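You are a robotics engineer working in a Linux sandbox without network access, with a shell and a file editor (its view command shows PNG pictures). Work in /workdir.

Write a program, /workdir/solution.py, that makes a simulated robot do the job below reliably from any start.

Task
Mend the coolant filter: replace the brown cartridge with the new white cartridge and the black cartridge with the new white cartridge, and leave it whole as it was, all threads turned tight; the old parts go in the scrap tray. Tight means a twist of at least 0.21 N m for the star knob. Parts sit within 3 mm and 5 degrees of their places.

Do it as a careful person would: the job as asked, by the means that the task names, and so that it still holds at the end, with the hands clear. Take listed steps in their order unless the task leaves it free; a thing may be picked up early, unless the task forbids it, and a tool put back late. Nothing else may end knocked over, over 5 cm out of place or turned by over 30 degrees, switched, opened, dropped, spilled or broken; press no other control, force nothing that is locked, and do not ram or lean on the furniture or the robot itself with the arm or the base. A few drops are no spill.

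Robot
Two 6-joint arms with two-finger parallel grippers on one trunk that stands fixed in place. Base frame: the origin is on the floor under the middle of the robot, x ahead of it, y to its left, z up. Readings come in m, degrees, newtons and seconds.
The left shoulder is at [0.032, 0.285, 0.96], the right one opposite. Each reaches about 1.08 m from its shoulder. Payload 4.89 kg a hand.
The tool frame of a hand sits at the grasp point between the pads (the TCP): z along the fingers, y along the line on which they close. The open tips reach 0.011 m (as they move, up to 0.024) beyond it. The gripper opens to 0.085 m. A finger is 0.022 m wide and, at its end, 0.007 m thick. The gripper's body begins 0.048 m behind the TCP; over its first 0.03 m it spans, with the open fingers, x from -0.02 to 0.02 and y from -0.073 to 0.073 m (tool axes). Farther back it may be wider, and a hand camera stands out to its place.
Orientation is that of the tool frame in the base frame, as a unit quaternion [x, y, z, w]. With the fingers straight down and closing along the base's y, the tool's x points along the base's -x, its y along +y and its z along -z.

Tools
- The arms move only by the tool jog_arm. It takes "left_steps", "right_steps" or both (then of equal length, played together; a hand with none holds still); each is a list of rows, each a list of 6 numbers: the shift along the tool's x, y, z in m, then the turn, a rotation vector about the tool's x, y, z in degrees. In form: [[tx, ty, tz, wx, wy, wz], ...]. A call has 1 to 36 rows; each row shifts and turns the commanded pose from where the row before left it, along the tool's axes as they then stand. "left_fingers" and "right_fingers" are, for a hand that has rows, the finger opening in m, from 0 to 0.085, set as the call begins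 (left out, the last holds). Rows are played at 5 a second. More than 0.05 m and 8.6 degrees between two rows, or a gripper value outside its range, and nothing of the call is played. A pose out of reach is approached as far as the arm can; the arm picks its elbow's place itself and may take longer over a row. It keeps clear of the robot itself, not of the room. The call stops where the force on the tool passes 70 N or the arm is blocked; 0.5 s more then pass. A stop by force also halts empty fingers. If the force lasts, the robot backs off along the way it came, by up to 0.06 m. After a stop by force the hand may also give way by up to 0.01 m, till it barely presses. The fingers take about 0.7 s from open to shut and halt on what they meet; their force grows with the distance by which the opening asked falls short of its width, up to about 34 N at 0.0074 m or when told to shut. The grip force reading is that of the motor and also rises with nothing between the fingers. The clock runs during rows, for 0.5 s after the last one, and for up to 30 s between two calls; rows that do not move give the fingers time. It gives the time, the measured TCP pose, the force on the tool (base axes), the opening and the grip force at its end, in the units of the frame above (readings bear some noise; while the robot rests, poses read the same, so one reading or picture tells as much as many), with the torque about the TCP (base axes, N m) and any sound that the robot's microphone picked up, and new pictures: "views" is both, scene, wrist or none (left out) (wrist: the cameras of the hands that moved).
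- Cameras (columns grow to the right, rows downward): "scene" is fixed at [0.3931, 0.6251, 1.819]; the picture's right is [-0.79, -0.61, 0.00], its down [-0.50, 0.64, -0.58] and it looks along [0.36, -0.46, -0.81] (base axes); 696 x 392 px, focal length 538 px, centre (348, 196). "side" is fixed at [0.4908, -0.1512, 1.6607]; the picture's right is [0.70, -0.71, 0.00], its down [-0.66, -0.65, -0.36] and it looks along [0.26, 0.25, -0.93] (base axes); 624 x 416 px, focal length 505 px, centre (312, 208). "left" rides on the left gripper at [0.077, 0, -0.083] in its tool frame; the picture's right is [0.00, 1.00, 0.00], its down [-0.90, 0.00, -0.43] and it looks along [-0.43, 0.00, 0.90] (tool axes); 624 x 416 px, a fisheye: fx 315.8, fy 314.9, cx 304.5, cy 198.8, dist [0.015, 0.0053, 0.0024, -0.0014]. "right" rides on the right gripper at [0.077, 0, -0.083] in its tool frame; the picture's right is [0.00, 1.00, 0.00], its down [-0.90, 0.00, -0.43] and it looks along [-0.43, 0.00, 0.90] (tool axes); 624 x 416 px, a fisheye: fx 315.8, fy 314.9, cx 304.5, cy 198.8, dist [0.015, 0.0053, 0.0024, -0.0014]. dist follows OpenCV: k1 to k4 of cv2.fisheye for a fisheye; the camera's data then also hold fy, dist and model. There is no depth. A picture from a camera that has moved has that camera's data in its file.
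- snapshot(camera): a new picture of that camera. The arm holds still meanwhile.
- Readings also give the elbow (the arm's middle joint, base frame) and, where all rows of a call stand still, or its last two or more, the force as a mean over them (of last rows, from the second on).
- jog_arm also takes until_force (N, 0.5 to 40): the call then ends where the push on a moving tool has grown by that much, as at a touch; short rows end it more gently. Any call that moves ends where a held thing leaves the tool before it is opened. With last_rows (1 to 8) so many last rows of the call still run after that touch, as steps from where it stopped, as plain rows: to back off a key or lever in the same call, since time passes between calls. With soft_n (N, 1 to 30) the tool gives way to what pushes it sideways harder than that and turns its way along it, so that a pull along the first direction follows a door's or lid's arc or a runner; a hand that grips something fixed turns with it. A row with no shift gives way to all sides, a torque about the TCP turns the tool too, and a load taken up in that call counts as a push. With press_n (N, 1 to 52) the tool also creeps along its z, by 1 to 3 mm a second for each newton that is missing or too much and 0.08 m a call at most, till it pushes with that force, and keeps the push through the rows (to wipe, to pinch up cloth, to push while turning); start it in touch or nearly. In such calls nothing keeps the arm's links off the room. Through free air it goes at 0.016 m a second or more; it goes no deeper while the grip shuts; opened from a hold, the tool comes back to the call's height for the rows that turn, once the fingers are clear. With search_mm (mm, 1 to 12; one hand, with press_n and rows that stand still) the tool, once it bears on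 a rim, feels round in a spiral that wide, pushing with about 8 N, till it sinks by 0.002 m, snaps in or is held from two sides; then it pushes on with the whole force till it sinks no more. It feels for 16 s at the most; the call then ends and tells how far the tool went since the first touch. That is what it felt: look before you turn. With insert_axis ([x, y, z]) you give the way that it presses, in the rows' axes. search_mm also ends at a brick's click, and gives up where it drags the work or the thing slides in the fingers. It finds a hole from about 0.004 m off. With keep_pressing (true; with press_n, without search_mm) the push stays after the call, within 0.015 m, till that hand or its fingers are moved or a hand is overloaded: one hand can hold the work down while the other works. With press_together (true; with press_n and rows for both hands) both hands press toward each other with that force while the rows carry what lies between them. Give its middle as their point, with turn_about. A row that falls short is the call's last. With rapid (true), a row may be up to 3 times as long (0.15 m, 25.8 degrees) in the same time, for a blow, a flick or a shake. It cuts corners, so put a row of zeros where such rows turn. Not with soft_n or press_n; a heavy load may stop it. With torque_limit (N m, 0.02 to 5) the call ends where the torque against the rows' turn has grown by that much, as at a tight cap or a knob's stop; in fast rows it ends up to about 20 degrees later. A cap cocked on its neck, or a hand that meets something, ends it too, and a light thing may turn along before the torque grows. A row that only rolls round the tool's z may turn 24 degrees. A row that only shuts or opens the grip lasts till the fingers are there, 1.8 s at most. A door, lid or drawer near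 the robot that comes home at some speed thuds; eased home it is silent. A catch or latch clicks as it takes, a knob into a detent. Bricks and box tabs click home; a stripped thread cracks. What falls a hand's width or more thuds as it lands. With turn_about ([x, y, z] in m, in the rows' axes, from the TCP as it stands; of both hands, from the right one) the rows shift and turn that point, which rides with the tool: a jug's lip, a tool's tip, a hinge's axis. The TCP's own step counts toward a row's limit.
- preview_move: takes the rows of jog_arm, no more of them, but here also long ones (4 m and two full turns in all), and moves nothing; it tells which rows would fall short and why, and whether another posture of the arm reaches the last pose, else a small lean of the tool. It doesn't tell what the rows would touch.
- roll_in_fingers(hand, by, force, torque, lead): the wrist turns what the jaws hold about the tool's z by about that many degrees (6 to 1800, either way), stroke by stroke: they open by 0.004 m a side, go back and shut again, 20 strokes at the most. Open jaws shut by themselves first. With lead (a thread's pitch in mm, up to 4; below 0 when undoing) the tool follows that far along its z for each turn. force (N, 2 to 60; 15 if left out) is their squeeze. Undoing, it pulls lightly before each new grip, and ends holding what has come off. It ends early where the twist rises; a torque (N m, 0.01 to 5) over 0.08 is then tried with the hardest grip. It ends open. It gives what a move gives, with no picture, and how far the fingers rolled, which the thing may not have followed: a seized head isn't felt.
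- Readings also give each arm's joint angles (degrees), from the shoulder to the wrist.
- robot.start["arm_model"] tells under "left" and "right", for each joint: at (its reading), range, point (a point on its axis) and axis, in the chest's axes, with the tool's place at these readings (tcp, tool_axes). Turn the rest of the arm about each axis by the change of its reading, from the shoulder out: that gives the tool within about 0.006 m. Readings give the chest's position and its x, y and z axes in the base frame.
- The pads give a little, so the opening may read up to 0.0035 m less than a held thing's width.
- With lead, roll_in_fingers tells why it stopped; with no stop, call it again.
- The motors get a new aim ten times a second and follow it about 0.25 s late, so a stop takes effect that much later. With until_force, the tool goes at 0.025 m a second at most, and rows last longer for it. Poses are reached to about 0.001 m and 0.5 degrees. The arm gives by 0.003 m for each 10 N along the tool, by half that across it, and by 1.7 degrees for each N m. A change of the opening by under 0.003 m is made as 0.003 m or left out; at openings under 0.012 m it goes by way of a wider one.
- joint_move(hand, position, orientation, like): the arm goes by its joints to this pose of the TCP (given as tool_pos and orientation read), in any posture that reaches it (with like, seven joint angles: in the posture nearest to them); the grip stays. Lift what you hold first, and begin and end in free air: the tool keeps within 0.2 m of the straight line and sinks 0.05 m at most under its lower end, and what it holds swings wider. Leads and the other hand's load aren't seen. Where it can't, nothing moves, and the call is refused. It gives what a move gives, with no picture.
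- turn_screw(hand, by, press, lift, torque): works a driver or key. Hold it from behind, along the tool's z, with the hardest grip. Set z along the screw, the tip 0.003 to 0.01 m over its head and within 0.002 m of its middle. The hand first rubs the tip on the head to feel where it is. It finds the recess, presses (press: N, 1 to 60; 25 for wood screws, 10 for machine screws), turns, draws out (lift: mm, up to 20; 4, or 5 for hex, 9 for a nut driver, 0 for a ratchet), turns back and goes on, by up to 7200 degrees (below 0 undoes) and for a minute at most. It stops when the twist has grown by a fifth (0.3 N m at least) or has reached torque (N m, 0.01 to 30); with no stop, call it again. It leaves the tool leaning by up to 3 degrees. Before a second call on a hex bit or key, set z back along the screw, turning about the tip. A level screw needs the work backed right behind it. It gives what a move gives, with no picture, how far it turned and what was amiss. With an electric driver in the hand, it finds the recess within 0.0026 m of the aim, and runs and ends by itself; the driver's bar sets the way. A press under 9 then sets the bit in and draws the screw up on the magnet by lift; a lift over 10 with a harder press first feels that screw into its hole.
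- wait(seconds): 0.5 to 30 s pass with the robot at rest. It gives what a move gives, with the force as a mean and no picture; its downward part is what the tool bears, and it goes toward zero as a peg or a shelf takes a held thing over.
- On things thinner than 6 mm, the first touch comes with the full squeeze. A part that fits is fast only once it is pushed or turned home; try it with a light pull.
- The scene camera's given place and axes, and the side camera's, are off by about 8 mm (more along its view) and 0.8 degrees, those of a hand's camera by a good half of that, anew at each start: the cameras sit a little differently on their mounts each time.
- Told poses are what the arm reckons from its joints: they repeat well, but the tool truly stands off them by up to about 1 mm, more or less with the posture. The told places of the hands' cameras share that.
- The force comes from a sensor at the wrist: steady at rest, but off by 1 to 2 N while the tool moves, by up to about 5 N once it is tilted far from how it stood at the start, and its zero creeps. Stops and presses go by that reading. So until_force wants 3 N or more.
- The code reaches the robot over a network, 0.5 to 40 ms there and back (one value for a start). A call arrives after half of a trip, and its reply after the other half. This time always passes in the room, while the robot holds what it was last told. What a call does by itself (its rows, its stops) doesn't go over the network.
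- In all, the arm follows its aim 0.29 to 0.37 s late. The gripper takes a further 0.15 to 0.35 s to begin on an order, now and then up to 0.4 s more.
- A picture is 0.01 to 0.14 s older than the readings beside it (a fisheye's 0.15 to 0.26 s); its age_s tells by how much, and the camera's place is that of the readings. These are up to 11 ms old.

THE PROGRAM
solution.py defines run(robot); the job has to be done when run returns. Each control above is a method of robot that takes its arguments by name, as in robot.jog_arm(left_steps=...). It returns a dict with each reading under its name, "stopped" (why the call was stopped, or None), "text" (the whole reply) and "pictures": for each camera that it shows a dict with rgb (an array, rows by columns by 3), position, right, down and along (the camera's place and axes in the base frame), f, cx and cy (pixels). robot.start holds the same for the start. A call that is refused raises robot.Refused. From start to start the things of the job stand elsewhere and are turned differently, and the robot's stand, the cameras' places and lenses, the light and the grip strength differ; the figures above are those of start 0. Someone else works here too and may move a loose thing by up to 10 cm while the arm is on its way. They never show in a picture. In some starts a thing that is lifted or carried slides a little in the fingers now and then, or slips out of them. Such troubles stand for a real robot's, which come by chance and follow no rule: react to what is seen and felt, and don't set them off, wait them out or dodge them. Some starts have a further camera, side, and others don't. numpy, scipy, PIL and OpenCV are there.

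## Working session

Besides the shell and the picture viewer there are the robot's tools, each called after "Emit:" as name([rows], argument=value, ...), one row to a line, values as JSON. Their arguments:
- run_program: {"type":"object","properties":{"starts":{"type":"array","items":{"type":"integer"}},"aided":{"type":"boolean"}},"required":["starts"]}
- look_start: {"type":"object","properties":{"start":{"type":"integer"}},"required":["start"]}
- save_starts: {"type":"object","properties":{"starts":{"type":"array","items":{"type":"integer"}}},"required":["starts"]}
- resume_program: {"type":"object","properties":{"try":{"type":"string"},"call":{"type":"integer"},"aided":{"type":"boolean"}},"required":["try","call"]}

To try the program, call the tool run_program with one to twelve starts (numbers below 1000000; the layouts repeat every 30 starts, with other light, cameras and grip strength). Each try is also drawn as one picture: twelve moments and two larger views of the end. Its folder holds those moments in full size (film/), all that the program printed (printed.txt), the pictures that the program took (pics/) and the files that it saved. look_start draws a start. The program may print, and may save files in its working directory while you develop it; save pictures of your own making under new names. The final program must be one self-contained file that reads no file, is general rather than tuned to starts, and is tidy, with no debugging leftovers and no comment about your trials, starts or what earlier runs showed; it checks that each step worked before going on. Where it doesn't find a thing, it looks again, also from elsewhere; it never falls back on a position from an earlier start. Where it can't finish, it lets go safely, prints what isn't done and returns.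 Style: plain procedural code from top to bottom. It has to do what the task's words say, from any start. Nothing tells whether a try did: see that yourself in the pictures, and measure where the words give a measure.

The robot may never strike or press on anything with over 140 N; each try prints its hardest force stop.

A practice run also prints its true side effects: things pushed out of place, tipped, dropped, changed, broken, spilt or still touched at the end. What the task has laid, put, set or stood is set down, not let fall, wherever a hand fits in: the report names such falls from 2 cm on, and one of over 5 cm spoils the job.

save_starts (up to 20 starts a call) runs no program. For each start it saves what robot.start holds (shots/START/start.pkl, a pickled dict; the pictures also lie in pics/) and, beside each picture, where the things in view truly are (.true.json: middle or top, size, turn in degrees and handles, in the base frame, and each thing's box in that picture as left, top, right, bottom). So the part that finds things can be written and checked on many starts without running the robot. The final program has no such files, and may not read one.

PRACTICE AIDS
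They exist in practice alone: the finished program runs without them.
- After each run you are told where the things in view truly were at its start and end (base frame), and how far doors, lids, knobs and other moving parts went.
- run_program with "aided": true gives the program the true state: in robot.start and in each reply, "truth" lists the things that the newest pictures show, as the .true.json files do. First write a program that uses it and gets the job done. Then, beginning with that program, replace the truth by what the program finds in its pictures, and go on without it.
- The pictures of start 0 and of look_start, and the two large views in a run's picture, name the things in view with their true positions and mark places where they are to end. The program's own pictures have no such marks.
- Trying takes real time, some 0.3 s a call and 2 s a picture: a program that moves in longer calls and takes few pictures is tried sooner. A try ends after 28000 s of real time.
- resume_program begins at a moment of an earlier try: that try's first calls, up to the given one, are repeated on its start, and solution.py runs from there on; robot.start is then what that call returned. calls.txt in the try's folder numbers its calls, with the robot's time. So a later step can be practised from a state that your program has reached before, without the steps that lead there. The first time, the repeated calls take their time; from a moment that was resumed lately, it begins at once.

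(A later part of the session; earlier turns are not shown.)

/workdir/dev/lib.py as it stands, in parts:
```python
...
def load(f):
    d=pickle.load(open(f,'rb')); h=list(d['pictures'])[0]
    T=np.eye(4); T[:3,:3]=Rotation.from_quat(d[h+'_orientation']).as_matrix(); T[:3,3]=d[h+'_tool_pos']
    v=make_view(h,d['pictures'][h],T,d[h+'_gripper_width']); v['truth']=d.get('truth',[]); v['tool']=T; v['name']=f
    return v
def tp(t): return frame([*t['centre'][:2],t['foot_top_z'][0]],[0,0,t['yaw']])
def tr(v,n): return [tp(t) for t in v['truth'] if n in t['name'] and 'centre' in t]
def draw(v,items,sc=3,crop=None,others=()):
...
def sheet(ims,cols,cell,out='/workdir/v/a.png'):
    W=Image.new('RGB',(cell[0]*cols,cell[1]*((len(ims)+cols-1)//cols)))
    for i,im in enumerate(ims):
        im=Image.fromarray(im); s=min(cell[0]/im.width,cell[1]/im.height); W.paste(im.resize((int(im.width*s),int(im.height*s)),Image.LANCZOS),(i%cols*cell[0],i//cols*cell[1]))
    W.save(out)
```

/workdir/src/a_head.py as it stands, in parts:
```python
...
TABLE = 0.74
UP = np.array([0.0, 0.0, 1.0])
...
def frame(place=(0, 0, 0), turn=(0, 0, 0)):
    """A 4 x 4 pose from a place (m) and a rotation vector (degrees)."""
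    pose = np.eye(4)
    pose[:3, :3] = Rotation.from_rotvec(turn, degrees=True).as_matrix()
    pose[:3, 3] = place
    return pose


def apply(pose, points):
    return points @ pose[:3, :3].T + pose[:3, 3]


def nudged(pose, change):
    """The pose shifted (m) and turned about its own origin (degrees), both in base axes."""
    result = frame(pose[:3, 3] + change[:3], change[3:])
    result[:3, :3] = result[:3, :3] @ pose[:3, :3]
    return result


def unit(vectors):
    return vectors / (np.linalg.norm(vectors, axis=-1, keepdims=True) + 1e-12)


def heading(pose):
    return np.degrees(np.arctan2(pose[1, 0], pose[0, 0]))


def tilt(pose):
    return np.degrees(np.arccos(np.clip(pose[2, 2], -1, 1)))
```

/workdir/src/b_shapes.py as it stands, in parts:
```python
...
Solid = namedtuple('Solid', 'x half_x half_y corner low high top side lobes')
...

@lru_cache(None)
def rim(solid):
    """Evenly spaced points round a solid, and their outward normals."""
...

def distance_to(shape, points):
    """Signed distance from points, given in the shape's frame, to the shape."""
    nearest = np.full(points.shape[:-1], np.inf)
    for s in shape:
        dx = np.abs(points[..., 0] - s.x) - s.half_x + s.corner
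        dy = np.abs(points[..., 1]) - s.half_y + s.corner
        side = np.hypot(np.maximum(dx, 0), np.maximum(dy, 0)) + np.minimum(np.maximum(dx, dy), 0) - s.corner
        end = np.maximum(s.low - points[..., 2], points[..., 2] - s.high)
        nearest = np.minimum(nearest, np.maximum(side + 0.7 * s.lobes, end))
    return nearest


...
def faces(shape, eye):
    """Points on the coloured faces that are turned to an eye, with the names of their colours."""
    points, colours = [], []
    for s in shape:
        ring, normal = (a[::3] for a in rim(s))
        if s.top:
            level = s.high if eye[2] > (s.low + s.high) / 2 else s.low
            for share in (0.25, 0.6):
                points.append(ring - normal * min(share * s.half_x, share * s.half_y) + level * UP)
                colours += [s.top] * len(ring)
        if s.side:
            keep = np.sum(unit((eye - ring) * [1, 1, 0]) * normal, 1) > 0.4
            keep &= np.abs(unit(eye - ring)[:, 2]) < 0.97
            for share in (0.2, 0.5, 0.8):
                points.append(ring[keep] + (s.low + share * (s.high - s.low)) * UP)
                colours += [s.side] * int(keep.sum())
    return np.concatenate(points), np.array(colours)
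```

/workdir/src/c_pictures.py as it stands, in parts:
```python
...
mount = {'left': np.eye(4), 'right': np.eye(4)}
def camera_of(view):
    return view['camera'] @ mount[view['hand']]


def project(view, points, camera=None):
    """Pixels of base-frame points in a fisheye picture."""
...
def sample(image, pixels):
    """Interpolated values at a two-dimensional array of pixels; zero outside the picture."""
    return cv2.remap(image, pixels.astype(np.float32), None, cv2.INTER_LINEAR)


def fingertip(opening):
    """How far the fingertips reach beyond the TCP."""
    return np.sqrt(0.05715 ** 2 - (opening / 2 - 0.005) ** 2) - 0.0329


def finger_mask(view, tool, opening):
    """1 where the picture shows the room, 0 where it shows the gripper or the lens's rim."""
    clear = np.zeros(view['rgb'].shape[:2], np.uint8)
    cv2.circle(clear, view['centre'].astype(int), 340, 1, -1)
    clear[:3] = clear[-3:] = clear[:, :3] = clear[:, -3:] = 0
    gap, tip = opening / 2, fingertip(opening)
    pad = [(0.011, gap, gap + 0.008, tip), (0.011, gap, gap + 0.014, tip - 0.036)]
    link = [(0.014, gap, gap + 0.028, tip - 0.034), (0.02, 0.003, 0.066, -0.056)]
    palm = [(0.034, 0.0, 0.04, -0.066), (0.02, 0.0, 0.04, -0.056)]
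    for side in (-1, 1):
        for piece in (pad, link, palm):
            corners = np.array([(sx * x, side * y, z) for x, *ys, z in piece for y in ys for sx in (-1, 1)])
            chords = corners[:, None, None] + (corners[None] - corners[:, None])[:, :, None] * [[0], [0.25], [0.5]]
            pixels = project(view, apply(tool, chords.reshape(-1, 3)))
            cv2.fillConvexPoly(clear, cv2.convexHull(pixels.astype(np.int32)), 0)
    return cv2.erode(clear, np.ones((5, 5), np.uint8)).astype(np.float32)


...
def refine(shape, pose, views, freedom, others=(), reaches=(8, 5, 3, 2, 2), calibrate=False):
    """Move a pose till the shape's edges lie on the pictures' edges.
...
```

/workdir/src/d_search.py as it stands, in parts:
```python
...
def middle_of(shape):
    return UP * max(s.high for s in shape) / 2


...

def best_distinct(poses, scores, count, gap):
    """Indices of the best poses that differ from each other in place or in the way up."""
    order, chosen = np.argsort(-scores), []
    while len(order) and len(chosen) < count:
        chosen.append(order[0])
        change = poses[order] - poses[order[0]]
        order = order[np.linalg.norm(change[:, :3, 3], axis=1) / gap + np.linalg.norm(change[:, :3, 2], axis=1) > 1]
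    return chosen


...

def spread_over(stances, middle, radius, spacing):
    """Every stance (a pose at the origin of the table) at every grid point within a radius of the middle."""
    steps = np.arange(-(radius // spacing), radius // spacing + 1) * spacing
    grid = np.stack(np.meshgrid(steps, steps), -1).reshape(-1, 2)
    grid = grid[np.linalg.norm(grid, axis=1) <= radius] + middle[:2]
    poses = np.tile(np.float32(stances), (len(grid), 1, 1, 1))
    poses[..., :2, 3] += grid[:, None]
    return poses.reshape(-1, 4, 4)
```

```bash
cd /workdir && cat dev/e8.py | head -60; cut -c1-210 runs/011_start0/printed.txt | sed -n '1,200p' | grep -v grip | head -48; cat runs/012_start{3,5}/printed.txt | head
```

```text
def run(robot):
    init(robot)
    c = np.array([0.799, 0.016]); yaw = 26.0
    h = 'right'
    for k in range(3):
        go(h, [0.65, 0.0, 0.90, 0], fingers=0.075, quiet=True)
        L = truth(snap(h, 'l'), 'lid')[0]; print(L)
        if L['centre'][2] > 0.8: break
        go(h, [*L['centre'][:2], 0.90, L['yaw']], quiet=True); go(h, [*L['centre'][:2], 0.7605]); grip(h, 0.0)
        if go(h, [*L['centre'][:2], 0.88], step=0.03)['stopped']: continue
        if go(h, [*c, 0.88, -64], step=0.03)['stopped']: continue
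        for off in ([0.003, 0], [0, 0.002], [0.0015, 0]):
            go(h, [*(c+off), 0.872], quiet=True)
            r = go(h, [*(c+off), 0.838], step=0.003, until_force=8, tag=f'lid {off}')
            tell(snap(h, 'l2'), 'lid')
        grip(h, 0.075); go(h, [*c, 0.92]); tell(snap(h, 'l3'), 'lid')
        break
    go(h, [0.62, -0.33, 1.0, 0], quiet=True)
    h = 'left'; k = np.array([0.767, 0.081])
    go(h, [0.66, 0.15, 0.85, 0], fingers=0.044, quiet=True); go(h, [0.66, 0.15, 0.782]); grip(h, 0.0)
    go(h, [0.66, 0.15, 0.90], step=0.03); go(h, [*k, 0.90, 0], step=0.03); go(h, [*k, 0.90, 120])
    for off in ([0.004, 0], [0.003, 0], [0, 0.002], [0.0012, 0]):
        go(h, [*(k+off), 0.895], quiet=True)
        r = go(h, [*(k+off), 0.875], step=0.002, until_force=5, tag=f'knob {off}')
        tell(snap(h, 'k'), 'knob')
    by(h, [0, 0, -0.0015], post=2)
    for i in range(9):
        r = by(h, [0, 0, -0.00125*300/360, -300], fingers=0.0, pre=4, torque_limit=0.12, tag='turn')
        print(truth(snap(h, 'k'), 'knob')[0]['foot_top_z'])
        if r['stopped']: break
        by(h, [0, 0, 0, 300], fingers=0.042, pre=3, quiet=True)
    for i in range(14):
        r = by(h, [0, 0, 0, -3], post=2, tag='tight')
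        if abs(r[h+'_ft_torque'][2]) > 0.6: break
    grip(h, 0.044); by(h, [0, 0, 0.05]); tell(snap(h, 'k'), 'knob', 'lid', 'housing')
{'name': 'filter lid', 'centre': [0.637, 0.0, 0.753], 'size': [0.17, 0.058, 0.026], 'yaw': -90.0, 'tilt': 0, 'foot_top_z': [0.74, 0.766]}
308.8  r at [6.368e-01 5.000e-04 7.603e-01] -89.8 e [-0.2  0.5 -0.2] [0.2 0.  0. ] F [-1.1, -0.5, -0.4] Tz 0.01 w 0.0747 
312.3  r at [6.365e-01 5.000e-04 8.795e-01] -89.8 e [-0.5  0.5 -0.5] [ 0.2  0.  -0.2] F [-1.0, -0.9, -2.6] Tz -0.01 w 0.0579 
314.1  r at [0.7985 0.0165 0.8797] -64.1 e [-0.5  0.5 -0.3] [-0.1 -0.2 -0. ] F [-0.4, -0.2, -2.7] Tz -0.01 w 0.0579 
316.5 lid [0.003, 0] r at [0.802  0.0161 0.8659] -64.2 e [0.  0.1 0. ] [-0.2 -0.2 -0.1] F [-0.9, -0.8, -2.2] Tz -0.01 w 0.0579 stopped in row 5 (right hand): the force on the tool changed by as much as was aske
   T filter lid [0.802, 0.016, 0.859] [0.17, 0.058, 0.026] -64.0 0 [0.846, 0.873]
319.0 lid [0, 0.002] r at [0.7994 0.0169 0.8644] -64.2 e [ 0.4 -1.1  0. ] [-0.2 -0.2 -0.1] F [-0.3, -3.2, -4.0] Tz 0.0 w 0.0579 stopped in row 6 (right hand): the force on the tool changed by as much as was ask
   T filter lid [0.8, 0.017, 0.858] [0.17, 0.058, 0.026] -64.0 2 [0.842, 0.874]
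322.2 lid [0.0015, 0] r at [0.7997 0.0159 0.8542] -64.0 e [-0.8 -0.1  0. ] [-0.  -0.4 -0. ] F [-3.6, -3.0, -1.3] Tz 0.03 w 0.0579 stopped in row 9 (right hand): the force on the tool changed by as much as was a
   T filter lid [0.8, 0.015, 0.848] [0.17, 0.058, 0.026] -64.0 8 [0.822, 0.873]
324.9  r at [0.7988 0.0163 0.9188] -64.0 e [-0.2  0.3 -1.2] [-0.   0.1 -0.2] F [-0.6, -1.5, -0.7] Tz -0.01 w 0.0747 
   T filter lid [0.799, 0.016, 0.835] [0.17, 0.058, 0.026] -63.0 0 [0.822, 0.848]
331.2  l at [0.6605 0.151  0.7826] 0.2 e [0.5 1.  0.6] [ 0.2 -0.2  0.1] F [0.4, -0.1, 0.9] Tz 0.02 w 0.0441 
334.5  l at [0.6604 0.1507 0.9003] 0.2 e [0.4 0.7 0.3] [ 0.2 -0.2  0.1] F [0.1, -0.8, -0.4] Tz 0.0 w 0.0276 
336.1  l at [0.7672 0.0816 0.8994] 0.2 e [ 0.2  0.6 -0.6] [ 0.2 -0.2  0.1] F [-0.1, -0.4, 0.0] Tz 0.01 w 0.0276 
338.0  l at [0.7674 0.0817 0.8996] 119.9 e [ 0.4  0.7 -0.4] [-0.1 -0.3  0.3] F [-0.1, 0.0, -0.1] Tz 0.01 w 0.0276 
340.2 knob [0.004, 0] l at [0.7718 0.0813 0.8931] 119.7 e [0.8 0.3 0. ] [-0.3 -0.3  0.3] F [0.2, -0.5, 0.8] Tz 0.01 w 0.0276 stopped in row 5 (left hand): the force on the tool changed by as much as was asked; 
   T star knob [0.772, 0.081, 0.862] [0.032, 0.028, 0.031] 180.0 0 [0.846, 0.878]
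   T star knob [0.62, -0.12, 0.755] [0.032, 0.028, 0.031] 0.0 0 [0.74, 0.771]
342.5 knob [0.003, 0] l at [0.7703 0.0816 0.8931] 119.7 e [0.3 0.6 0. ] [-0.3 -0.3  0.3] F [0.0, 0.0, 0.9] Tz -0.01 w 0.0276 stopped in row 4 (left hand): the force on the tool changed by as much as was asked; 
   T star knob [0.77, 0.081, 0.862] [0.032, 0.028, 0.031] 180.0 0 [0.846, 0.878]
   T star knob [0.62, -0.12, 0.755] [0.032, 0.028, 0.031] 0.0 0 [0.74, 0.771]
344.5 knob [0, 0.002] l at [0.7675 0.0834 0.8931] 119.7 e [0.5 0.4 0. ] [-0.3 -0.3  0.3] F [0.0, -0.2, 0.5] Tz 0.01 w 0.0276 stopped in row 3 (left hand): the force on the tool changed by as much as was asked; 
   T star knob [0.767, 0.083, 0.862] [0.032, 0.028, 0.031] 180.0 0 [0.846, 0.878]
   T star knob [0.62, -0.12, 0.755] [0.032, 0.028, 0.031] 0.0 0 [0.74, 0.771]
346.8 knob [0.0012, 0] l at [0.7679 0.0813 0.8919] 119.7 e [-0.3  0.3  0. ] [-0.3 -0.4  0.2] F [-1.0, -0.5, 0.0] Tz 0.03 w 0.0276 stopped in row 5 (left hand): the force on the tool changed by as much as was as
   T star knob [0.768, 0.081, 0.861] [0.032, 0.028, 0.031] 180.0 0 [0.845, 0.876]
   T star knob [0.62, -0.12, 0.755] [0.032, 0.028, 0.031] 0.0 0 [0.74, 0.771]
348.0  l at [0.7678 0.0812 0.8917] 119.7 e [-0.4  0.2  1.3] [-0.3 -0.4  0.2] F [-1.01, -0.39, 2.0] Tz 0.02 w 0.0276 
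352.1 turn l at [0.7676 0.0811 0.8886] -180.1 e [-0.6  0.1 -0.8] [-0.1 -0.3  0.1] F [-3.6, -2.0, 0.0] Tz 0.02 w 0.0276 
[0.842, 0.873]
360.9 turn l at [0.7673 0.081  0.8884] -180.1 e [-0.9  0.   0.1] [-0.1 -0.2 -0.1] F [-3.0, -1.8, 2.5] Tz 0.03 w 0.0276 
[0.839, 0.87]
370.6 turn l at [0.7674 0.081  0.8871] -180.1 e [-0.8  0.  -0.2] [-0.1 -0.3 -0.1] F [-2.0, -1.6, 2.0] Tz 0.04 w 0.0276 
[0.838, 0.869]
379.3 turn l at [0.7674 0.0809 0.8859] -180.0 e [-0.8 -0.1 -0.3] [ 0.  -0.3  0.1] F [-2.2, -1.9, 2.9] Tz 0.05 w 0.0276 
[0.837, 0.868]
388.2 turn l at [0.7679 0.0811 0.8849] -180.2 e [-0.3  0.1 -0.3] [-0.2 -0.3  0. ] F [-3.0, -1.8, 3.2] Tz 0.02 w 0.0276 
[0.836, 0.867]
397.3 turn l at [0.7679 0.0811 0.8835] -179.8 e [-0.3  0.1 -0.6] [ 0.2 -0.2 -0.2] F [-1.3, -2.3, 2.9] Tz 0.07 w 0.0276 
[0.835, 0.866]
405.9 turn l at [0.7679 0.0811 0.8816] -180.1 e [-0.3  0.1 -1.5] [-0.1 -0.3 -0.1] F [-1.7, -1.5, 3.3] Tz 0.04 w 0.0276 
[0.834, 0.865]
415.4 turn l at [0.7678 0.081  0.8804] -180.0 e [-0.4  0.  -1.7] [ 0.  -0.3  0. ] F [-2.1, -2.3, 2.6] Tz 0.02 w 0.0276 
[0.833, 0.864]
422.8 turn l at [0.7674 0.0807 0.8802] 53.0 e [0. 0. 0.] [0. 0. 0.] F [1.2, -0.9, 0.3] Tz -0.09 w 0.0276 stopped in row 9 (left hand): the torque grew by the amount asked; the commanded pose is now the measured
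[0.832, 0.863]
424.1 tight l at [0.7674 0.0807 0.8802] 50.7 e [0. 0. 0.] [0.7 0.  0. ] F [0.05, -0.79, 0.32] Tz 0.14 w 0.0276 
left 86.8 [0. 0.] [-0.1  0.   0.2][-0.1  0.1  0.2][-0.1  0.1  0.3][-0.1 -0.7 -0.8]
right 49.4 [0. 0.] [-0.1  0.1  0.6][-0.2  0.   0.5][ 0.7  0.4 -0.1][-0.3  0.2 -0.3]
left 27.2 [0. 0.] [-0.5 -0.2  0.4][-0.4  0.   0.1][-0.3 -0.2  0.3][ 0.9  0.8 -0.7]
right 17.0 [5.7 2. ] [-0.3 -0.1  0.1][ 0.4  0.8 -0.2][-0.3 -0.1  0.5][ 0.2 -0.5 -0.4]
```

```bash
cd /workdir && cat > src/e_arms.py <<'E'
# ---------------------------------------------------------------- moving the arms

class Trouble(Exception):
    """The job cannot go on."""


link = {}
HANDS = ('left', 'right')
STILL = [0.0] * 6
FULL_STRETCH, FULL_ROLL = 0.812, 160


def reading(hand, name):
    return link['reply'][f'{hand}_{name}']


def tool(hand):
    return frame(reading(hand, 'tool_pos'), Rotation.from_quat(reading(hand, 'orientation')).as_rotvec(degrees=True))


def posture(hand, poses):
    """For tool poses: the arm's stretch (m), the wrist's roll (degrees) and the normal of the arm's plane."""
    side, way = 1 if hand == 'left' else -1, poses[..., :3, 2]
    wrist = poses[..., :3, 3] - 0.242 * way - [0.06, 0.42 * side, 0.96]
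    swing = np.arctan2(wrist[..., 1], wrist[..., 0]) + side * np.arcsin(0.134 / np.hypot(wrist[..., 0], wrist[..., 1]))
    normal = np.stack([-np.sin(swing), np.cos(swing), 0 * swing], -1)
    outward = unit(np.cross(way, normal))
    span = wrist - 0.1 * outward
    stretch = np.linalg.norm(np.cross(span, normal), axis=-1)
    roll = np.arctan2(-np.sum(outward * poses[..., :3, 1], -1), -np.sum(outward * poses[..., :3, 0], -1))
    return stretch, np.degrees(roll), normal


def pointing(hand, place, way, roll):
    """The tool pose at a place, with the fingers pointing a given way and the wrist at a given roll."""
    pose = frame(place)
    pose[:3, 2] = unit(way)
    normal = posture(hand, pose)[2]
    pose[:3, 0] = unit(np.cross(normal, way))
    pose[:3, 1] = np.cross(pose[:3, 2], pose[:3, 0])
    return pose @ frame(turn=(0, 0, -roll))


def within_reach(hand, pose):
    """The pose, leaned outward about the TCP as far as the arm needs."""
    for _ in range(60):
        stretch, _, normal = posture(hand, pose)
        if stretch <= FULL_STRETCH + 0.002:
            break
        pose = nudged(pose, np.r_[0, 0, 0, -normal])
    return pose


def row_between(start, end):
    step = np.linalg.inv(start) @ end
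    return [*step[:3, 3].tolist(), *Rotation.from_matrix(step[:3, :3]).as_rotvec(degrees=True).tolist()]


def play(hand, rows, fingers=None, **options):
    """Play rows on one arm. Returns why they were stopped, or None."""
    if fingers is not None:
        options[f'{hand}_fingers'] = float(fingers)
    for first in range(0, len(rows), 36):
        link['reply'] = link['robot'].jog_arm(**{f'{hand}_steps': rows[first:first + 36]}, **options)
        if link['reply']['stopped']:
            break
    return link['reply']['stopped']


def move(hand, poses, pace=0.04, **options):
    """Go through poses in straight lines, never rolling the wrist across its stop."""
    rows, start = [], tool(hand)
    for end in poses:
        rolls = posture(hand, np.array([start, end]))[1]
        count = max(1, int(np.ceil(np.linalg.norm((end - start)[:3, 3]) / pace)))
        while True:
            path = [pointing(hand, (start + share * (end - start))[:3, 3], (start + share * (end - start))[:3, 2],
                             rolls[0] + share * (rolls[1] - rolls[0])) for share in np.linspace(0, 1, count + 1)]
            leg = [row_between(a, b) for a, b in zip(path, path[1:])]
            turn = np.linalg.norm(np.array(leg)[:, 3:], axis=1).max()
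            if turn < 8.4:
                break
            count = int(np.ceil(count * turn / 8.3))
        rows += leg + [STILL]
        start = end
    return play(hand, rows, **options)


def shift(hand, offset, pace=0.03, turn=0.0, rest=0, **options):
    """Shift the tool by an offset in base axes and turn it about the vertical (degrees), then rest for some rows."""
    count = max(1, int(np.ceil(np.linalg.norm(offset) / pace)))
    axes = tool(hand)[:3, :3]
    row = (np.r_[offset @ axes, turn * UP @ axes] / count).tolist()
    return play(hand, [row] * count + [STILL] * rest, **options)


def twist(hand, degrees, rise=0.0, pause=0, **options):
    """Roll the tool (anticlockwise from above is positive) while it rises, after a pause of some rows."""
    count = int(np.ceil(abs(degrees) / 23.5))
    return play(hand, [STILL] * pause + [[0.0, 0.0, -rise / count, 0.0, 0.0, -float(degrees) / count]] * count, **options)


def steady_force(hand):
    link['reply'] = link['robot'].wait(seconds=0.5)
    return np.array(reading(hand, 'mean force'))


def creep_to(hand, goal, point):
    """Put a point of the tool exactly where the goal has it, in like steps so that no joint changes direction."""
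    slope = 0.004 * UP + 0.0015 * posture(hand, goal)[2]
    move(hand, [nudged(goal, np.r_[3 * slope, 0, 0, 3])])
    for steps in (2, 1, 0):
        now = tool(hand)
        turn = Rotation.from_matrix(goal[:3, :3] @ now[:3, :3].T).as_rotvec(degrees=True)[2] + steps
        turned = nudged(now, np.r_[0, 0, 0, 0, 0, turn])
        shift(hand, apply(goal, point) + steps * slope - apply(turned, point), turn=turn, rest=1)


E
cat > dev/x1.py <<'E'
def run(robot):
    link['robot']=robot; link['reply']=robot.start
    rng=np.random.default_rng(1)
    for hand,s in (('left',1),('right',-1)):
        for k in range(7):
            goal=within_reach(hand,pointing(hand,[rng.uniform(.65,.87),s*rng.uniform(0.02,0.12),0.93],-UP,rng.uniform(-120,120)))
            move(hand,[nudged(goal,np.r_[0,0,0.04,0,0,0])])
            e0=(tool(hand)-goal)[:2,3]*1000
            creep_to(hand,goal,np.array([0,0,0.03]))
            def err(g): return ((apply(tool(hand),np.array([0,0,.03]))-apply(g,np.array([0,0,.03])))*1000).round(1), Rotation.from_matrix(tool(hand)[:3,:3]@g[:3,:3].T).as_rotvec(degrees=True).round(1)
            a=err(goal); shift(hand,-0.015*UP,0.003); b=err(nudged(goal,np.r_[0,0,-.015,0,0,0]))
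            print(hand[0],e0.round(1),'creep',*a,'down',*b,round(posture(hand,tool(hand))[1],1),reading(hand,'joint angles')[6])
        move(hand,[pointing(hand,[0.55,0.33*s,1.05],-UP,0)])
E
cat src/a_head.py src/e_arms.py dev/x1.py > solution.py
```

```text
(no output)
```

Emit:
run_program(starts=[3])

```text
start 3: the program ran to its end; ended at 125 s after 86 calls; force stops 0; side effects: none; picture: runs/013_start3/film.png
truly, at the start (base frame, m): filter housing middle [0.712, 0.049, 0.793], turned -34.0 degrees; white cartridge middle [0.799, 0.256, 0.788], turned -81.0 degrees; white cartridge middle [0.874, 0.268, 0.788], turned -81.0 degrees; filter lid middle [0.712, 0.049, 0.835], turned -34.0 degrees; star knob middle [0.652, 0.09, 0.848], turned -34.0 degrees; star knob middle [0.772, 0.009, 0.848], turned -34.0 degrees; scrap tray top [0.715, -0.148, 0.746], turned -84.0 degrees; scrap tray middle [0.715, -0.148, 0.759], turned -84.0 degrees; blue hose plug middle [0.628, 0.51, 0.747], turned 170.0 degrees; yellow hose plug middle [0.656, 0.51, 0.747], turned 170.0 degrees; blue hose plug middle [0.684, 0.51, 0.747], turned 170.0 degrees; yellow hose plug middle [0.712, 0.51, 0.747], turned 170.0 degrees; cartridge stand middle [0.836, 0.262, 0.749], turned -81.0 degrees; blue hose plug middle [0.74, 0.51, 0.747], turned 170.0 degrees; yellow hose plug middle [0.768, 0.51, 0.747], turned 170.0 degrees
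truly, at the end (base frame, m): filter housing middle [0.712, 0.049, 0.793], turned -34.0 degrees; white cartridge middle [0.799, 0.256, 0.788], turned -81.0 degrees; white cartridge middle [0.874, 0.268, 0.788], turned -81.0 degrees; filter lid middle [0.712, 0.049, 0.835], turned -34.0 degrees; star knob middle [0.652, 0.09, 0.848], turned -34.0 degrees; star knob middle [0.772, 0.009, 0.848], turned -34.0 degrees; scrap tray top [0.715, -0.148, 0.746], turned -84.0 degrees; blue hose plug middle [0.628, 0.51, 0.747], turned 170.0 degrees; yellow hose plug middle [0.656, 0.51, 0.747], turned 170.0 degrees; blue hose plug middle [0.684, 0.51, 0.747], turned 170.0 degrees; scrap tray middle [0.715, -0.148, 0.759], turned -84.0 degrees; yellow hose plug middle [0.712, 0.51, 0.747], turned 170.0 degrees; blue hose plug middle [0.74, 0.51, 0.747], turned 170.0 degrees; yellow hose plug middle [0.768, 0.51, 0.747], turned 170.0 degrees; cartridge stand middle [0.836, 0.262, 0.749], turned -81.0 degrees; blue hose plug middle [0.796, 0.51, 0.747], turned 170.0 degrees
l [-0.4 -0. ] creep [-0.1 -0.4  0.5] [ 0.1 -0.1  0. ] down [-0.5 -0.3  0.5] [ 0.1 -0.1  0. ] -85.3 -85.4
l [0.7 1. ] creep [-0.5  0.3  0.7] [-0.1  0.1  0.1] down [-0.6  0.4  0.6] [-0.1  0.1  0.1] -18.3 -18.3
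l [-0.1  0.1] creep [-1.   0.2 -0.2] [ 0.   0.1 -0. ] down [ 0.  -0.  -0.5] [ 0.   0.1 -0. ] 11.9 11.8
l [-0.3  0.3] creep [ 0.  -0.6 -0.8] [ 0.1 -0.  -0.3] down [ 0.  -0.3 -0.7] [ 0.1 -0.  -0.3] 8.9 8.9
l [0.1 0.4] creep [ 0.5  0.3 -0.3] [ 0.   0.  -0.1] down [ 0.4  0.6 -0.4] [ 0.   0.  -0.1] -47.3 -47.3
l [-0.2 -1.1] creep [-0.4  0.1  0.8] [ 0.   0.4 -0. ] down [-0.1 -0.1  0.4] [ 0.   0.4 -0. ] -23.3 -23.3
l [-0.3  0.4] creep [0.4 0.2 0.4] [ 0.   0.3 -0.3] down [0.3 0.3 0.4] [ 0.   0.3 -0.2] 59.8 59.8
r [ 0.1 -0.5] creep [ 0.2 -0.4 -0.6] [ 0.4 -0.  -0.5] down [-0.4 -0.5 -0.1] [ 0.4 -0.  -0.5] 115.1 -115.0
r [-0.1  0.6] creep [ 0.3  0.1 -0.2] [ 0.2  0.2 -0. ] down [ 0.6  0.3 -0.3] [ 0.2  0.2 -0. ] 9.9 -9.9
r [-0.   0.1] creep [-0.3  0.1  0.3] [-0.   0.3  0.1] down [-0.1  0.1  0.5] [-0.   0.3  0.1] 112.9 -112.9
r [-0.1 -0. ] creep [0.5 0.5 0.4] [-0.1 -0.  -0. ] down [0.6 0.7 0. ] [-0.1 -0.  -0. ] 29.5 -29.6
r [ 0.  -0.2] creep [-0.6  0.5 -0.4] [-0.2 -0.  -0.2] down [-0.5  0.3 -0.1] [-0.2 -0.  -0.2] 99.8 -99.8
r [-0. -0.] creep [-0.5  0.  -0.5] [-0.   0.2 -0.1] down [-0.3  0.3 -1. ] [-0.   0.2 -0.1] -9.9 9.8
r [ 0.1 -0.6] creep [ 0.7 -0.2 -0.6] [ 0.1 -0.2  0.1] down [ 0.1 -0.3 -0.2] [ 0.1 -0.2  0.1] 84.7 -84.8
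```

```bash
cd /workdir && cat > dev/t5.py <<'E'
exec(open('/workdir/dev/lib.py').read())
import json
rows=[]
for s in range(30):
    T={}
    for f in glob.glob(f'shots/{s}/pics/*.true.json'):
        for t in json.load(open(f))['things']:
            if 'centre' in t: T[t['name']]=t
    H=tp(T['filter housing'])
    def st(x,z,hs=HANDS): return min(posture(h,pointing(h,apply(H,np.array([x,0,z])),-UP,0))[0] for h in hs)
    rows.append((round(max(st(-.072,.131),st(.072,.131)),3),round(max(st(-.072,.165),st(.072,.165)),3),round(st(0,.145),3),s))
for r in sorted(rows)[::-1][:8]: print(*r)
E
python3 dev/t5.py
```

```text
0.819 0.826 0.813 1
0.819 0.826 0.804 5
0.809 0.817 0.793 2
0.809 0.816 0.813 7
0.809 0.816 0.78 29
0.808 0.815 0.807 15
0.808 0.815 0.788 26
0.807 0.814 0.761 25
```

```bash
cd /workdir && python3 - <<'E'
s=open('src/e_arms.py').read()
s=s[:s.index("def steady_force")]
s=s.replace("FULL_STRETCH, FULL_ROLL = 0.812, 160","FULL_STRETCH, FULL_ROLL = 0.8145, 160")
s=s.replace("""    for _ in range(60):
        stretch, _, normal = posture(hand, pose)
        if stretch <= FULL_STRETCH + 0.002:
            break
        pose = nudged(pose, np.r_[0, 0, 0, -normal])""","""    for _ in range(100):
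        stretch, _, normal = posture(hand, pose)
        if stretch <= FULL_STRETCH:
            break
        pose = nudged(pose, np.r_[0, 0, 0, -normal / 2])""")
a=s.index("def move("); 
s=s[:a]+'''def line(hand, start, end, count):
    """Poses along a straight line that never roll the wrist across its stop."""
    first, last = posture(hand, np.array([start, end]))[1]
    blends = [(start + share * (end - start), first + share * (last - first)) for share in np.linspace(0, 1, count + 1)]
    return [pointing(hand, blend[:3, 3], blend[:3, 2], roll) for blend, roll in blends]


def move(hand, poses, pace=0.04, **options):
    """Go through poses in straight lines, at most pace (m) in a row."""
    rows, start = [], tool(hand)
    for end in poses:
        count = max(1, int(np.ceil(np.linalg.norm((end - start)[:3, 3]) / pace)))
        while True:
            path = line(hand, start, end, count)
            leg = [row_between(a, b) for a, b in zip(path, path[1:])]
            turn = np.linalg.norm(np.array(leg)[:, 3:], axis=1).max()
            if turn < 8.4:
                break
            count = int(np.ceil(count * turn / 8.3))
        rows += leg + [STILL]
        start = end
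    return play(hand, rows[:-1], **options)


def shift(hand, offset, pace=0.03, **options):
    """Shift the tool by an offset in base axes, without turning it."""
    count = max(1, int(np.ceil(np.linalg.norm(offset) / pace)))
    return play(hand, [[*(offset @ tool(hand)[:3, :3] / count).tolist(), 0.0, 0.0, 0.0]] * count, **options)


def twist(hand, degrees, rise=0.0, pause=0, **options):
    """Roll the tool (anticlockwise from above is positive) while it rises, after a pause of some rows."""
    count = max(1, int(np.ceil(abs(degrees) / 23.5)))
    return play(hand, [STILL] * pause + [[0.0, 0.0, -rise / count, 0.0, 0.0, -float(degrees) / count]] * count, **options)


def set_fingers(hand, opening):
    play(hand, [STILL], fingers=opening)


def rest():
    link['reply'] = link['robot'].wait(seconds=0.5)


'''
open('src/e_arms.py','w').write(s)

s=open('src/a_head.py').read()
s=s.replace('''def unit(vectors):''','''def lifted(pose, height):
    return frame(height * UP) @ pose


def unit(vectors):''')
s=s.replace('''def tilt(pose):
    return np.degrees(np.arccos(np.clip(pose[2, 2], -1, 1)))
''','''def tilt(poses):
    return np.degrees(np.arccos(np.clip(poses[..., 2, 2], -1, 1)))


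def gap(pose, other):
    return np.linalg.norm((pose - other)[:3, 3])
''')
s=s.replace('''def apply(pose, points):
    return points @ pose[:3, :3].T + pose[:3, 3]
''','''def apply(poses, points):
    """Points carried by one pose, or by each of many."""
    places = poses[:3, 3] if poses.ndim == 2 else poses[..., None, :3, 3]
    return points @ np.swapaxes(poses[..., :3, :3], -1, -2) + places
''')
open('src/a_head.py','w').write(s)

s=open('src/b_shapes.py').read()
a=s.index("Solid = "); b=s.index("@lru_cache(None)\ndef rim")
s=s[:a]+'''Solid = namedtuple('Solid', 'x half_x half_y corner low high lobes wall ends side')


def slab(length, width, corner, low, high, ends=None, side=None, x=0.0, lobes=0.0, wall=0.0):
    """An upright prism with rounded corners, given in mm, with the colours of its ends and of its side."""
    return Solid(*(v / 1000 for v in (x, length / 2, width / 2, corner, low, high, lobes, wall)), ends, side)


def disc(diameter, low, high, ends=None, side=None, **more):
    return slab(diameter, diameter, diameter / 2, low, high, ends, side, **more)


def pair(diameter, low, high, x):
    return disc(diameter, low, high, x=-x), disc(diameter, low, high, x=x)


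def cartridge_shape(cap, pleats):
    return disc(40.7, 0, 61, cap, pleats), disc(42, 61, 64, cap), disc(15.7, 64, 82, cap)


def mounted(shape, seat):
    """A shape as it stands on a seat of a larger thing."""
    return tuple(s._replace(x=s.x + seat[0, 3], low=s.low + seat[2, 3], high=s.high + seat[2, 3]) for s in shape)


HOUSING = (slab(200.3, 110.2, 8, 0, 10, 'black'), slab(170, 58, 10, 10, 82, 'teal', 'teal'),
           *pair(8, 82, 106, 72), *pair(50, 82, 82, 32))
LID = (slab(170, 58, 10, 0, 10, 'metal'), *pair(34, 10, 23.3, 32), *pair(30, 26, 26, 32), *pair(10, 10, 10, 72))
KNOB = (disc(16, 0, 19.8, 'brass', 'brass'), disc(32, 19.8, 29.6, 'black', 'black', lobes=3.6))
STAND = (slab(149.5, 80, 6, 0, 17.5, 'black'),)
TRAY = (slab(173.5, 123.5, 9.5, 6, 6, 'orange'), slab(179.5, 129.5, 12.5, 0, 36.5, side='orange', wall=3))
WHITE, BROWN, BLACK = (cartridge_shape(*c) for c in (('white', 'grey'), ('brown', 'umber'), ('black', 'black')))

LID_SEAT = frame((0, 0, 0.082))
KNOB_SEATS = [frame((x, 0, 0.092)) for x in (-0.072, 0.072)]
BORES = [frame((x, 0, 0.018)) for x in (-0.032, 0.032)]
SOCKETS = [frame((x, 0, 0.007)) for x in (-0.038, 0.038)]
TRAY_FLOOR, STUD_HEIGHT, PITCH = 0.006, 0.014, 0.00125
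CLOSED_HOUSING = HOUSING + mounted(LID, LID_SEAT)
FULL_STAND = STAND + mounted(WHITE, SOCKETS[0]) + mounted(WHITE, SOCKETS[1])


'''+s[b:]
s=s.replace("        end = np.maximum(s.low","        side = np.maximum(side, -side - s.wall) if s.wall else side\n        end = np.maximum(s.low")
s=s.replace("if s.top:","if s.ends:").replace("[s.top]","[s.ends]")
s=s.replace('''def distance_to(''','''def corners(solid):
    ring = rim(solid)[0]
    return np.r_[ring + solid.low * UP, ring + solid.high * UP]


@lru_cache(None)
def hull_of(shape):
    """A sparse set of points that bound the shape."""
    return np.concatenate([corners(s)[::3] for s in shape if s.high > s.low])


def distance_to(''')
open('src/b_shapes.py','w').write(s)

s=open('src/d_search.py').read()
s=s[:s.index("def spread_over")]
s=s.replace("count, gap)","count, apart)").replace("axis=1) / gap +","axis=1) / apart +")
open('src/d_search.py','w').write(s)
s=open('src/c_pictures.py').read()
s=s.replace("""    gap, tip = opening / 2, fingertip(opening)
    pad = [(0.011, gap, gap + 0.008, tip), (0.011, gap, gap + 0.014, tip - 0.036)]
    link = [(0.014, gap, gap + 0.028, tip - 0.034), (0.02, 0.003, 0.066, -0.056)]
    palm = [(0.034, 0.0, 0.04, -0.066), (0.02, 0.0, 0.04, -0.056)]
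    for side in (-1, 1):
        for piece in (pad, link, palm):
            corners = np.array([(sx * x, side * y, z) for x, *ys, z in piece for y in ys for sx in (-1, 1)])
            chords = corners[:, None, None] + (corners[None] - corners[:, None])[:, :, None] * [[0], [0.25], [0.5]]
""","""    inner, tip = opening / 2, fingertip(opening)
    pad = [(0.011, inner, inner + 0.008, tip), (0.011, inner, inner + 0.014, tip - 0.036)]
    lever = [(0.012, inner + 0.004, inner + 0.026, tip - 0.036), (0.02, 0.008, 0.07, -0.062)]
    palm = [(0.034, 0.0, 0.07, -0.066), (0.0, 0.0, 0.07, -0.048)]
    for side in (-1, 1):
        for piece in (pad, lever, palm):
            points = np.array([(sx * x, side * y, z) for x, *ys, z in piece for y in ys for sx in (-1, 1)])
            chords = points[:, None, None] + (points[None] - points[:, None])[:, :, None] * [[0], [0.25], [0.5]]
""")
open('src/c_pictures.py','w').write(s)
E
cat > src/f_table.py <<'E'
# ---------------------------------------------------------------- what stands where on the table

KNOBS, WHITES = ('first knob', 'second knob'), ('first white cartridge', 'second white cartridge')
SHAPES = {'housing': HOUSING, 'tray': TRAY, 'stand': STAND, 'lid': LID, 'brown cartridge': BROWN, 'black cartridge': BLACK,
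          **dict.fromkeys(KNOBS, KNOB), **dict.fromkeys(WHITES, WHITE)}
CELL, MAP_ORIGIN, MAP_SIZE = 0.0025, np.array([0.35, -0.65]), (360, 520)
MAP_POINTS = np.dstack([*(np.indices(MAP_SIZE) * CELL + MAP_ORIGIN[:, None, None]), np.full(MAP_SIZE, TABLE)])
where = {}
bare = np.zeros(MAP_SIZE, bool)


def others(*names):
    return [(SHAPES[name], pose) for name, pose in where.items() if name not in names]


def cells(points):
    index = np.clip(np.rint((points[..., :2] - MAP_ORIGIN) / CELL), 0, np.array(MAP_SIZE) - 1).astype(np.int32)
    return index[..., 0], index[..., 1]


def height_map(things, margin=0.0):
    """The height of the things' tops over each cell of the table, widened by a margin."""
    heights = np.full(MAP_SIZE, TABLE, np.float32)
    for shape, pose in things:
        for solid in shape:
            points, layer = apply(pose, corners(solid)), np.zeros_like(heights)
            hull = cv2.convexHull(np.c_[cells(points)[::-1]])
            if solid.wall:
                cv2.polylines(layer, [hull], True, points[:, 2].max())
            else:
                cv2.fillConvexPoly(layer, hull, points[:, 2].max())
            heights = np.maximum(heights, layer)
    return cv2.dilate(heights, cv2.getStructuringElement(cv2.MORPH_ELLIPSE, (2 * round(margin / CELL) + 1,) * 2))


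def sunk(heights, poses, points):
    """For each pose, how far the points that it carries reach under the height map."""
    points = apply(poses, points)
    return (heights[cells(points)] - points[..., 2]).max(-1)


def note_bare_table(view):
    """Mark the cells that a picture shows as bare or as covered; those that it does not show stay as they were."""
    shown = view['clear'].copy()
    for shape, pose in others():
        for solid in shape:
            cv2.fillConvexPoly(shown, cv2.convexHull(project(view, apply(pose, corners(solid))).astype(np.int32)), 0)
    colour = cv2.GaussianBlur(view['colour'], (0, 0), 1.5)
    light = colour.mean(2)
    steep = np.hypot(*np.gradient(light)) / (light + 0.1)
    plain = (steep < 0.014) & (light > 0.55) & (np.ptp(colour, axis=2) < 0.15 * light)
    pixels = project(view, MAP_POINTS)
    rays = unit(camera_of(view)[:3, 3] - MAP_POINTS)
    known = (sample(cv2.erode(shown, np.ones((15, 15))), pixels) > 0.9) & (rays[..., 2] > 0.5)
    bare[known] = sample(cv2.erode(plain.astype(np.float32), np.ones((3, 3))), pixels)[known] > 0.9


def free_places(name, stances):
    """Good poses for a part on the bare table: near where it is, with room round it, away from the table's rim."""
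    covered = height_map(others(name), 0.01) > TABLE + 0.001
    near_things = height_map(others(), 0.03) > TABLE + 0.001
    _, patches = cv2.connectedComponents((bare | near_things).astype(np.uint8), connectivity=4)
    table = patches == patches[cells(where['housing'][:3, 3])]
    to_rim = cv2.distanceTransform(table.astype(np.uint8), cv2.DIST_L2, 5) * CELL
    to_things = cv2.distanceTransform((~covered).astype(np.uint8), cv2.DIST_L2, 5) * CELL
    poses = laid_out(name, stances, where[name][:3, 3], 0.4, 0.02, [])
    footprint = cells(apply(poses, hull_of(SHAPES[name])))
    rim_room, room = to_rim[footprint].min(1), to_things[footprint].min(1)
    cost = np.linalg.norm((poses - where[name])[:, :2, 3], axis=1) - 3 * np.minimum(rim_room, 0.07) - 4 * np.minimum(room, 0.04)
    order = np.argsort(cost)
    order = order[(rim_room[order] > 0.015) & (room[order] > 0.01)][:40 * len(stances)]
    return poses[order], 20 * cost[order]


def stances(name, tilts, step=15):
    """Orientations of a thing at the given tilts, toward all sides, leaving out those that look alike."""
    shape = SHAPES[name]
    period = {KNOB: 60, WHITE: 1, BROWN: 1, BLACK: 1}.get(shape, 180)
    found = []
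    for angle in tilts:
        level = angle in (0, 180)
        for side in range(0, period if level else 360, step):
            for spin in range(0, 1 if level else period, 30):
                found.append(frame(turn=side * UP) @ frame(turn=(0, angle, 0)) @ frame(turn=spin * UP))
    return np.array(found)


def laid_out(name, turns, middle, radius, spacing, things):
    """Each orientation at each grid point round the middle, let down onto the table or the things."""
    steps = np.arange(-(radius // spacing), radius // spacing + 1) * spacing
    grid = np.stack(np.meshgrid(steps, steps), -1).reshape(-1, 2)
    grid = grid[np.linalg.norm(grid, axis=1) <= radius] + middle[:2]
    poses = np.tile(np.float32(turns), (len(grid), 1, 1, 1))
    poses[..., :3, 3] = np.c_[grid, np.zeros(len(grid))][:, None] - (turns[:, :3, :3] @ middle_of(SHAPES[name]))
    poses = poses.reshape(-1, 4, 4)
    heights, points = height_map(things), hull_of(SHAPES[name]).astype(np.float32)
    for first in range(0, len(poses), 20000):
        poses[first:first + 20000, 2, 3] += sunk(heights, poses[first:first + 20000], points)
    return poses


def rides_on(name, base):
    """Whether a part stands in or on the housing, the tray or the stand."""
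    middle = apply(np.linalg.inv(where[base]) @ where[name], middle_of(SHAPES[name]))
    return name != base and (np.abs(middle[:2]) < [SHAPES[base][0].half_x, SHAPES[base][0].half_y]).all()


def relocate(name, pose):
    """Take note of a thing's pose; what rides on it goes along."""
    if name in ('housing', 'tray', 'stand') and name in where:
        for rider in [other for other in where if other not in ('housing', 'tray', 'stand') and rides_on(other, name)]:
            where[rider] = pose @ np.linalg.inv(where[name]) @ where[rider]
    where[name] = pose


def sits_at(name, seat):
    """Whether a part is believed to be within 2.5 mm and 3 degrees of a seat of the housing."""
    pose, goal = where[name], where['housing'] @ seat
    askew = abs((heading(pose) - heading(goal) + 90) % 180 - 90) if name == 'lid' else 0
    return gap(pose, goal) < 0.0025 and max(tilt(pose), askew) < 3


E
cat > dev/t6.py <<'E'
exec(open('/workdir/dev/lib.py').read())
ims=[]
for s in (3,5,25,26,28):
    where.clear(); bare[:]=False; mount.update(left=np.eye(4),right=np.eye(4))
    vs=[load(f'runs/012_start{s}/{n}.pkl') for n in ('sl','sr','cl0','cl1','cl2','cr0','cr1','cr2')]
    al=dict(truth=sum((v['truth'] for v in vs),[]))
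    H=tr(al,'housing')[0]; q=frame(turn=(0,0,90))
    for h in HANDS: refine(CLOSED_HOUSING,H,[v for v in vs if v['hand']==h],[.02,.02,0,0,0,10],[],(16,12,8,5,3,2,2),True)
    where.update(housing=H,tray=tr(al,'tray')[0]@q,stand=tr(al,'stand')[0]@q,lid=H@LID_SEAT)
    for n,k in zip(KNOBS,KNOB_SEATS): where[n]=H@k
    for n,k in zip(WHITES,SOCKETS): where[n]=where['stand']@k
    t=time.time()
    for v in vs: note_bare_table(v)
    t1=time.time()
    for n in (*KNOBS,'lid'):
        P,c=free_places(n,stances(n,[0])); where[n]=P[0].astype(float)
    print(t1-t,time.time()-t1)
    h=height_map(others()); im=np.dstack([bare*120,bare*120+(h>TABLE+.001)*(100+(h-TABLE)*300),bare*120]).clip(0,255).astype(np.uint8)
    ims.append(np.ascontiguousarray(im[::-1,::-1]))
ims+=[draw(load(f'runs/012_start3/f{i}.pkl'),[],1) for i in (0,2,3)]+[draw(vs[0],[],1)]
sheet(ims,3,(520,360))
E
python3 dev/t6.py
```

```text
0.4802231788635254 0.4710826873779297
0.3269345760345459 0.24574065208435059
0.3160703182220459 0.28818750381469727
0.4838526248931885 0.4013094902038574
0.4880197048187256 0.49312829971313477
```

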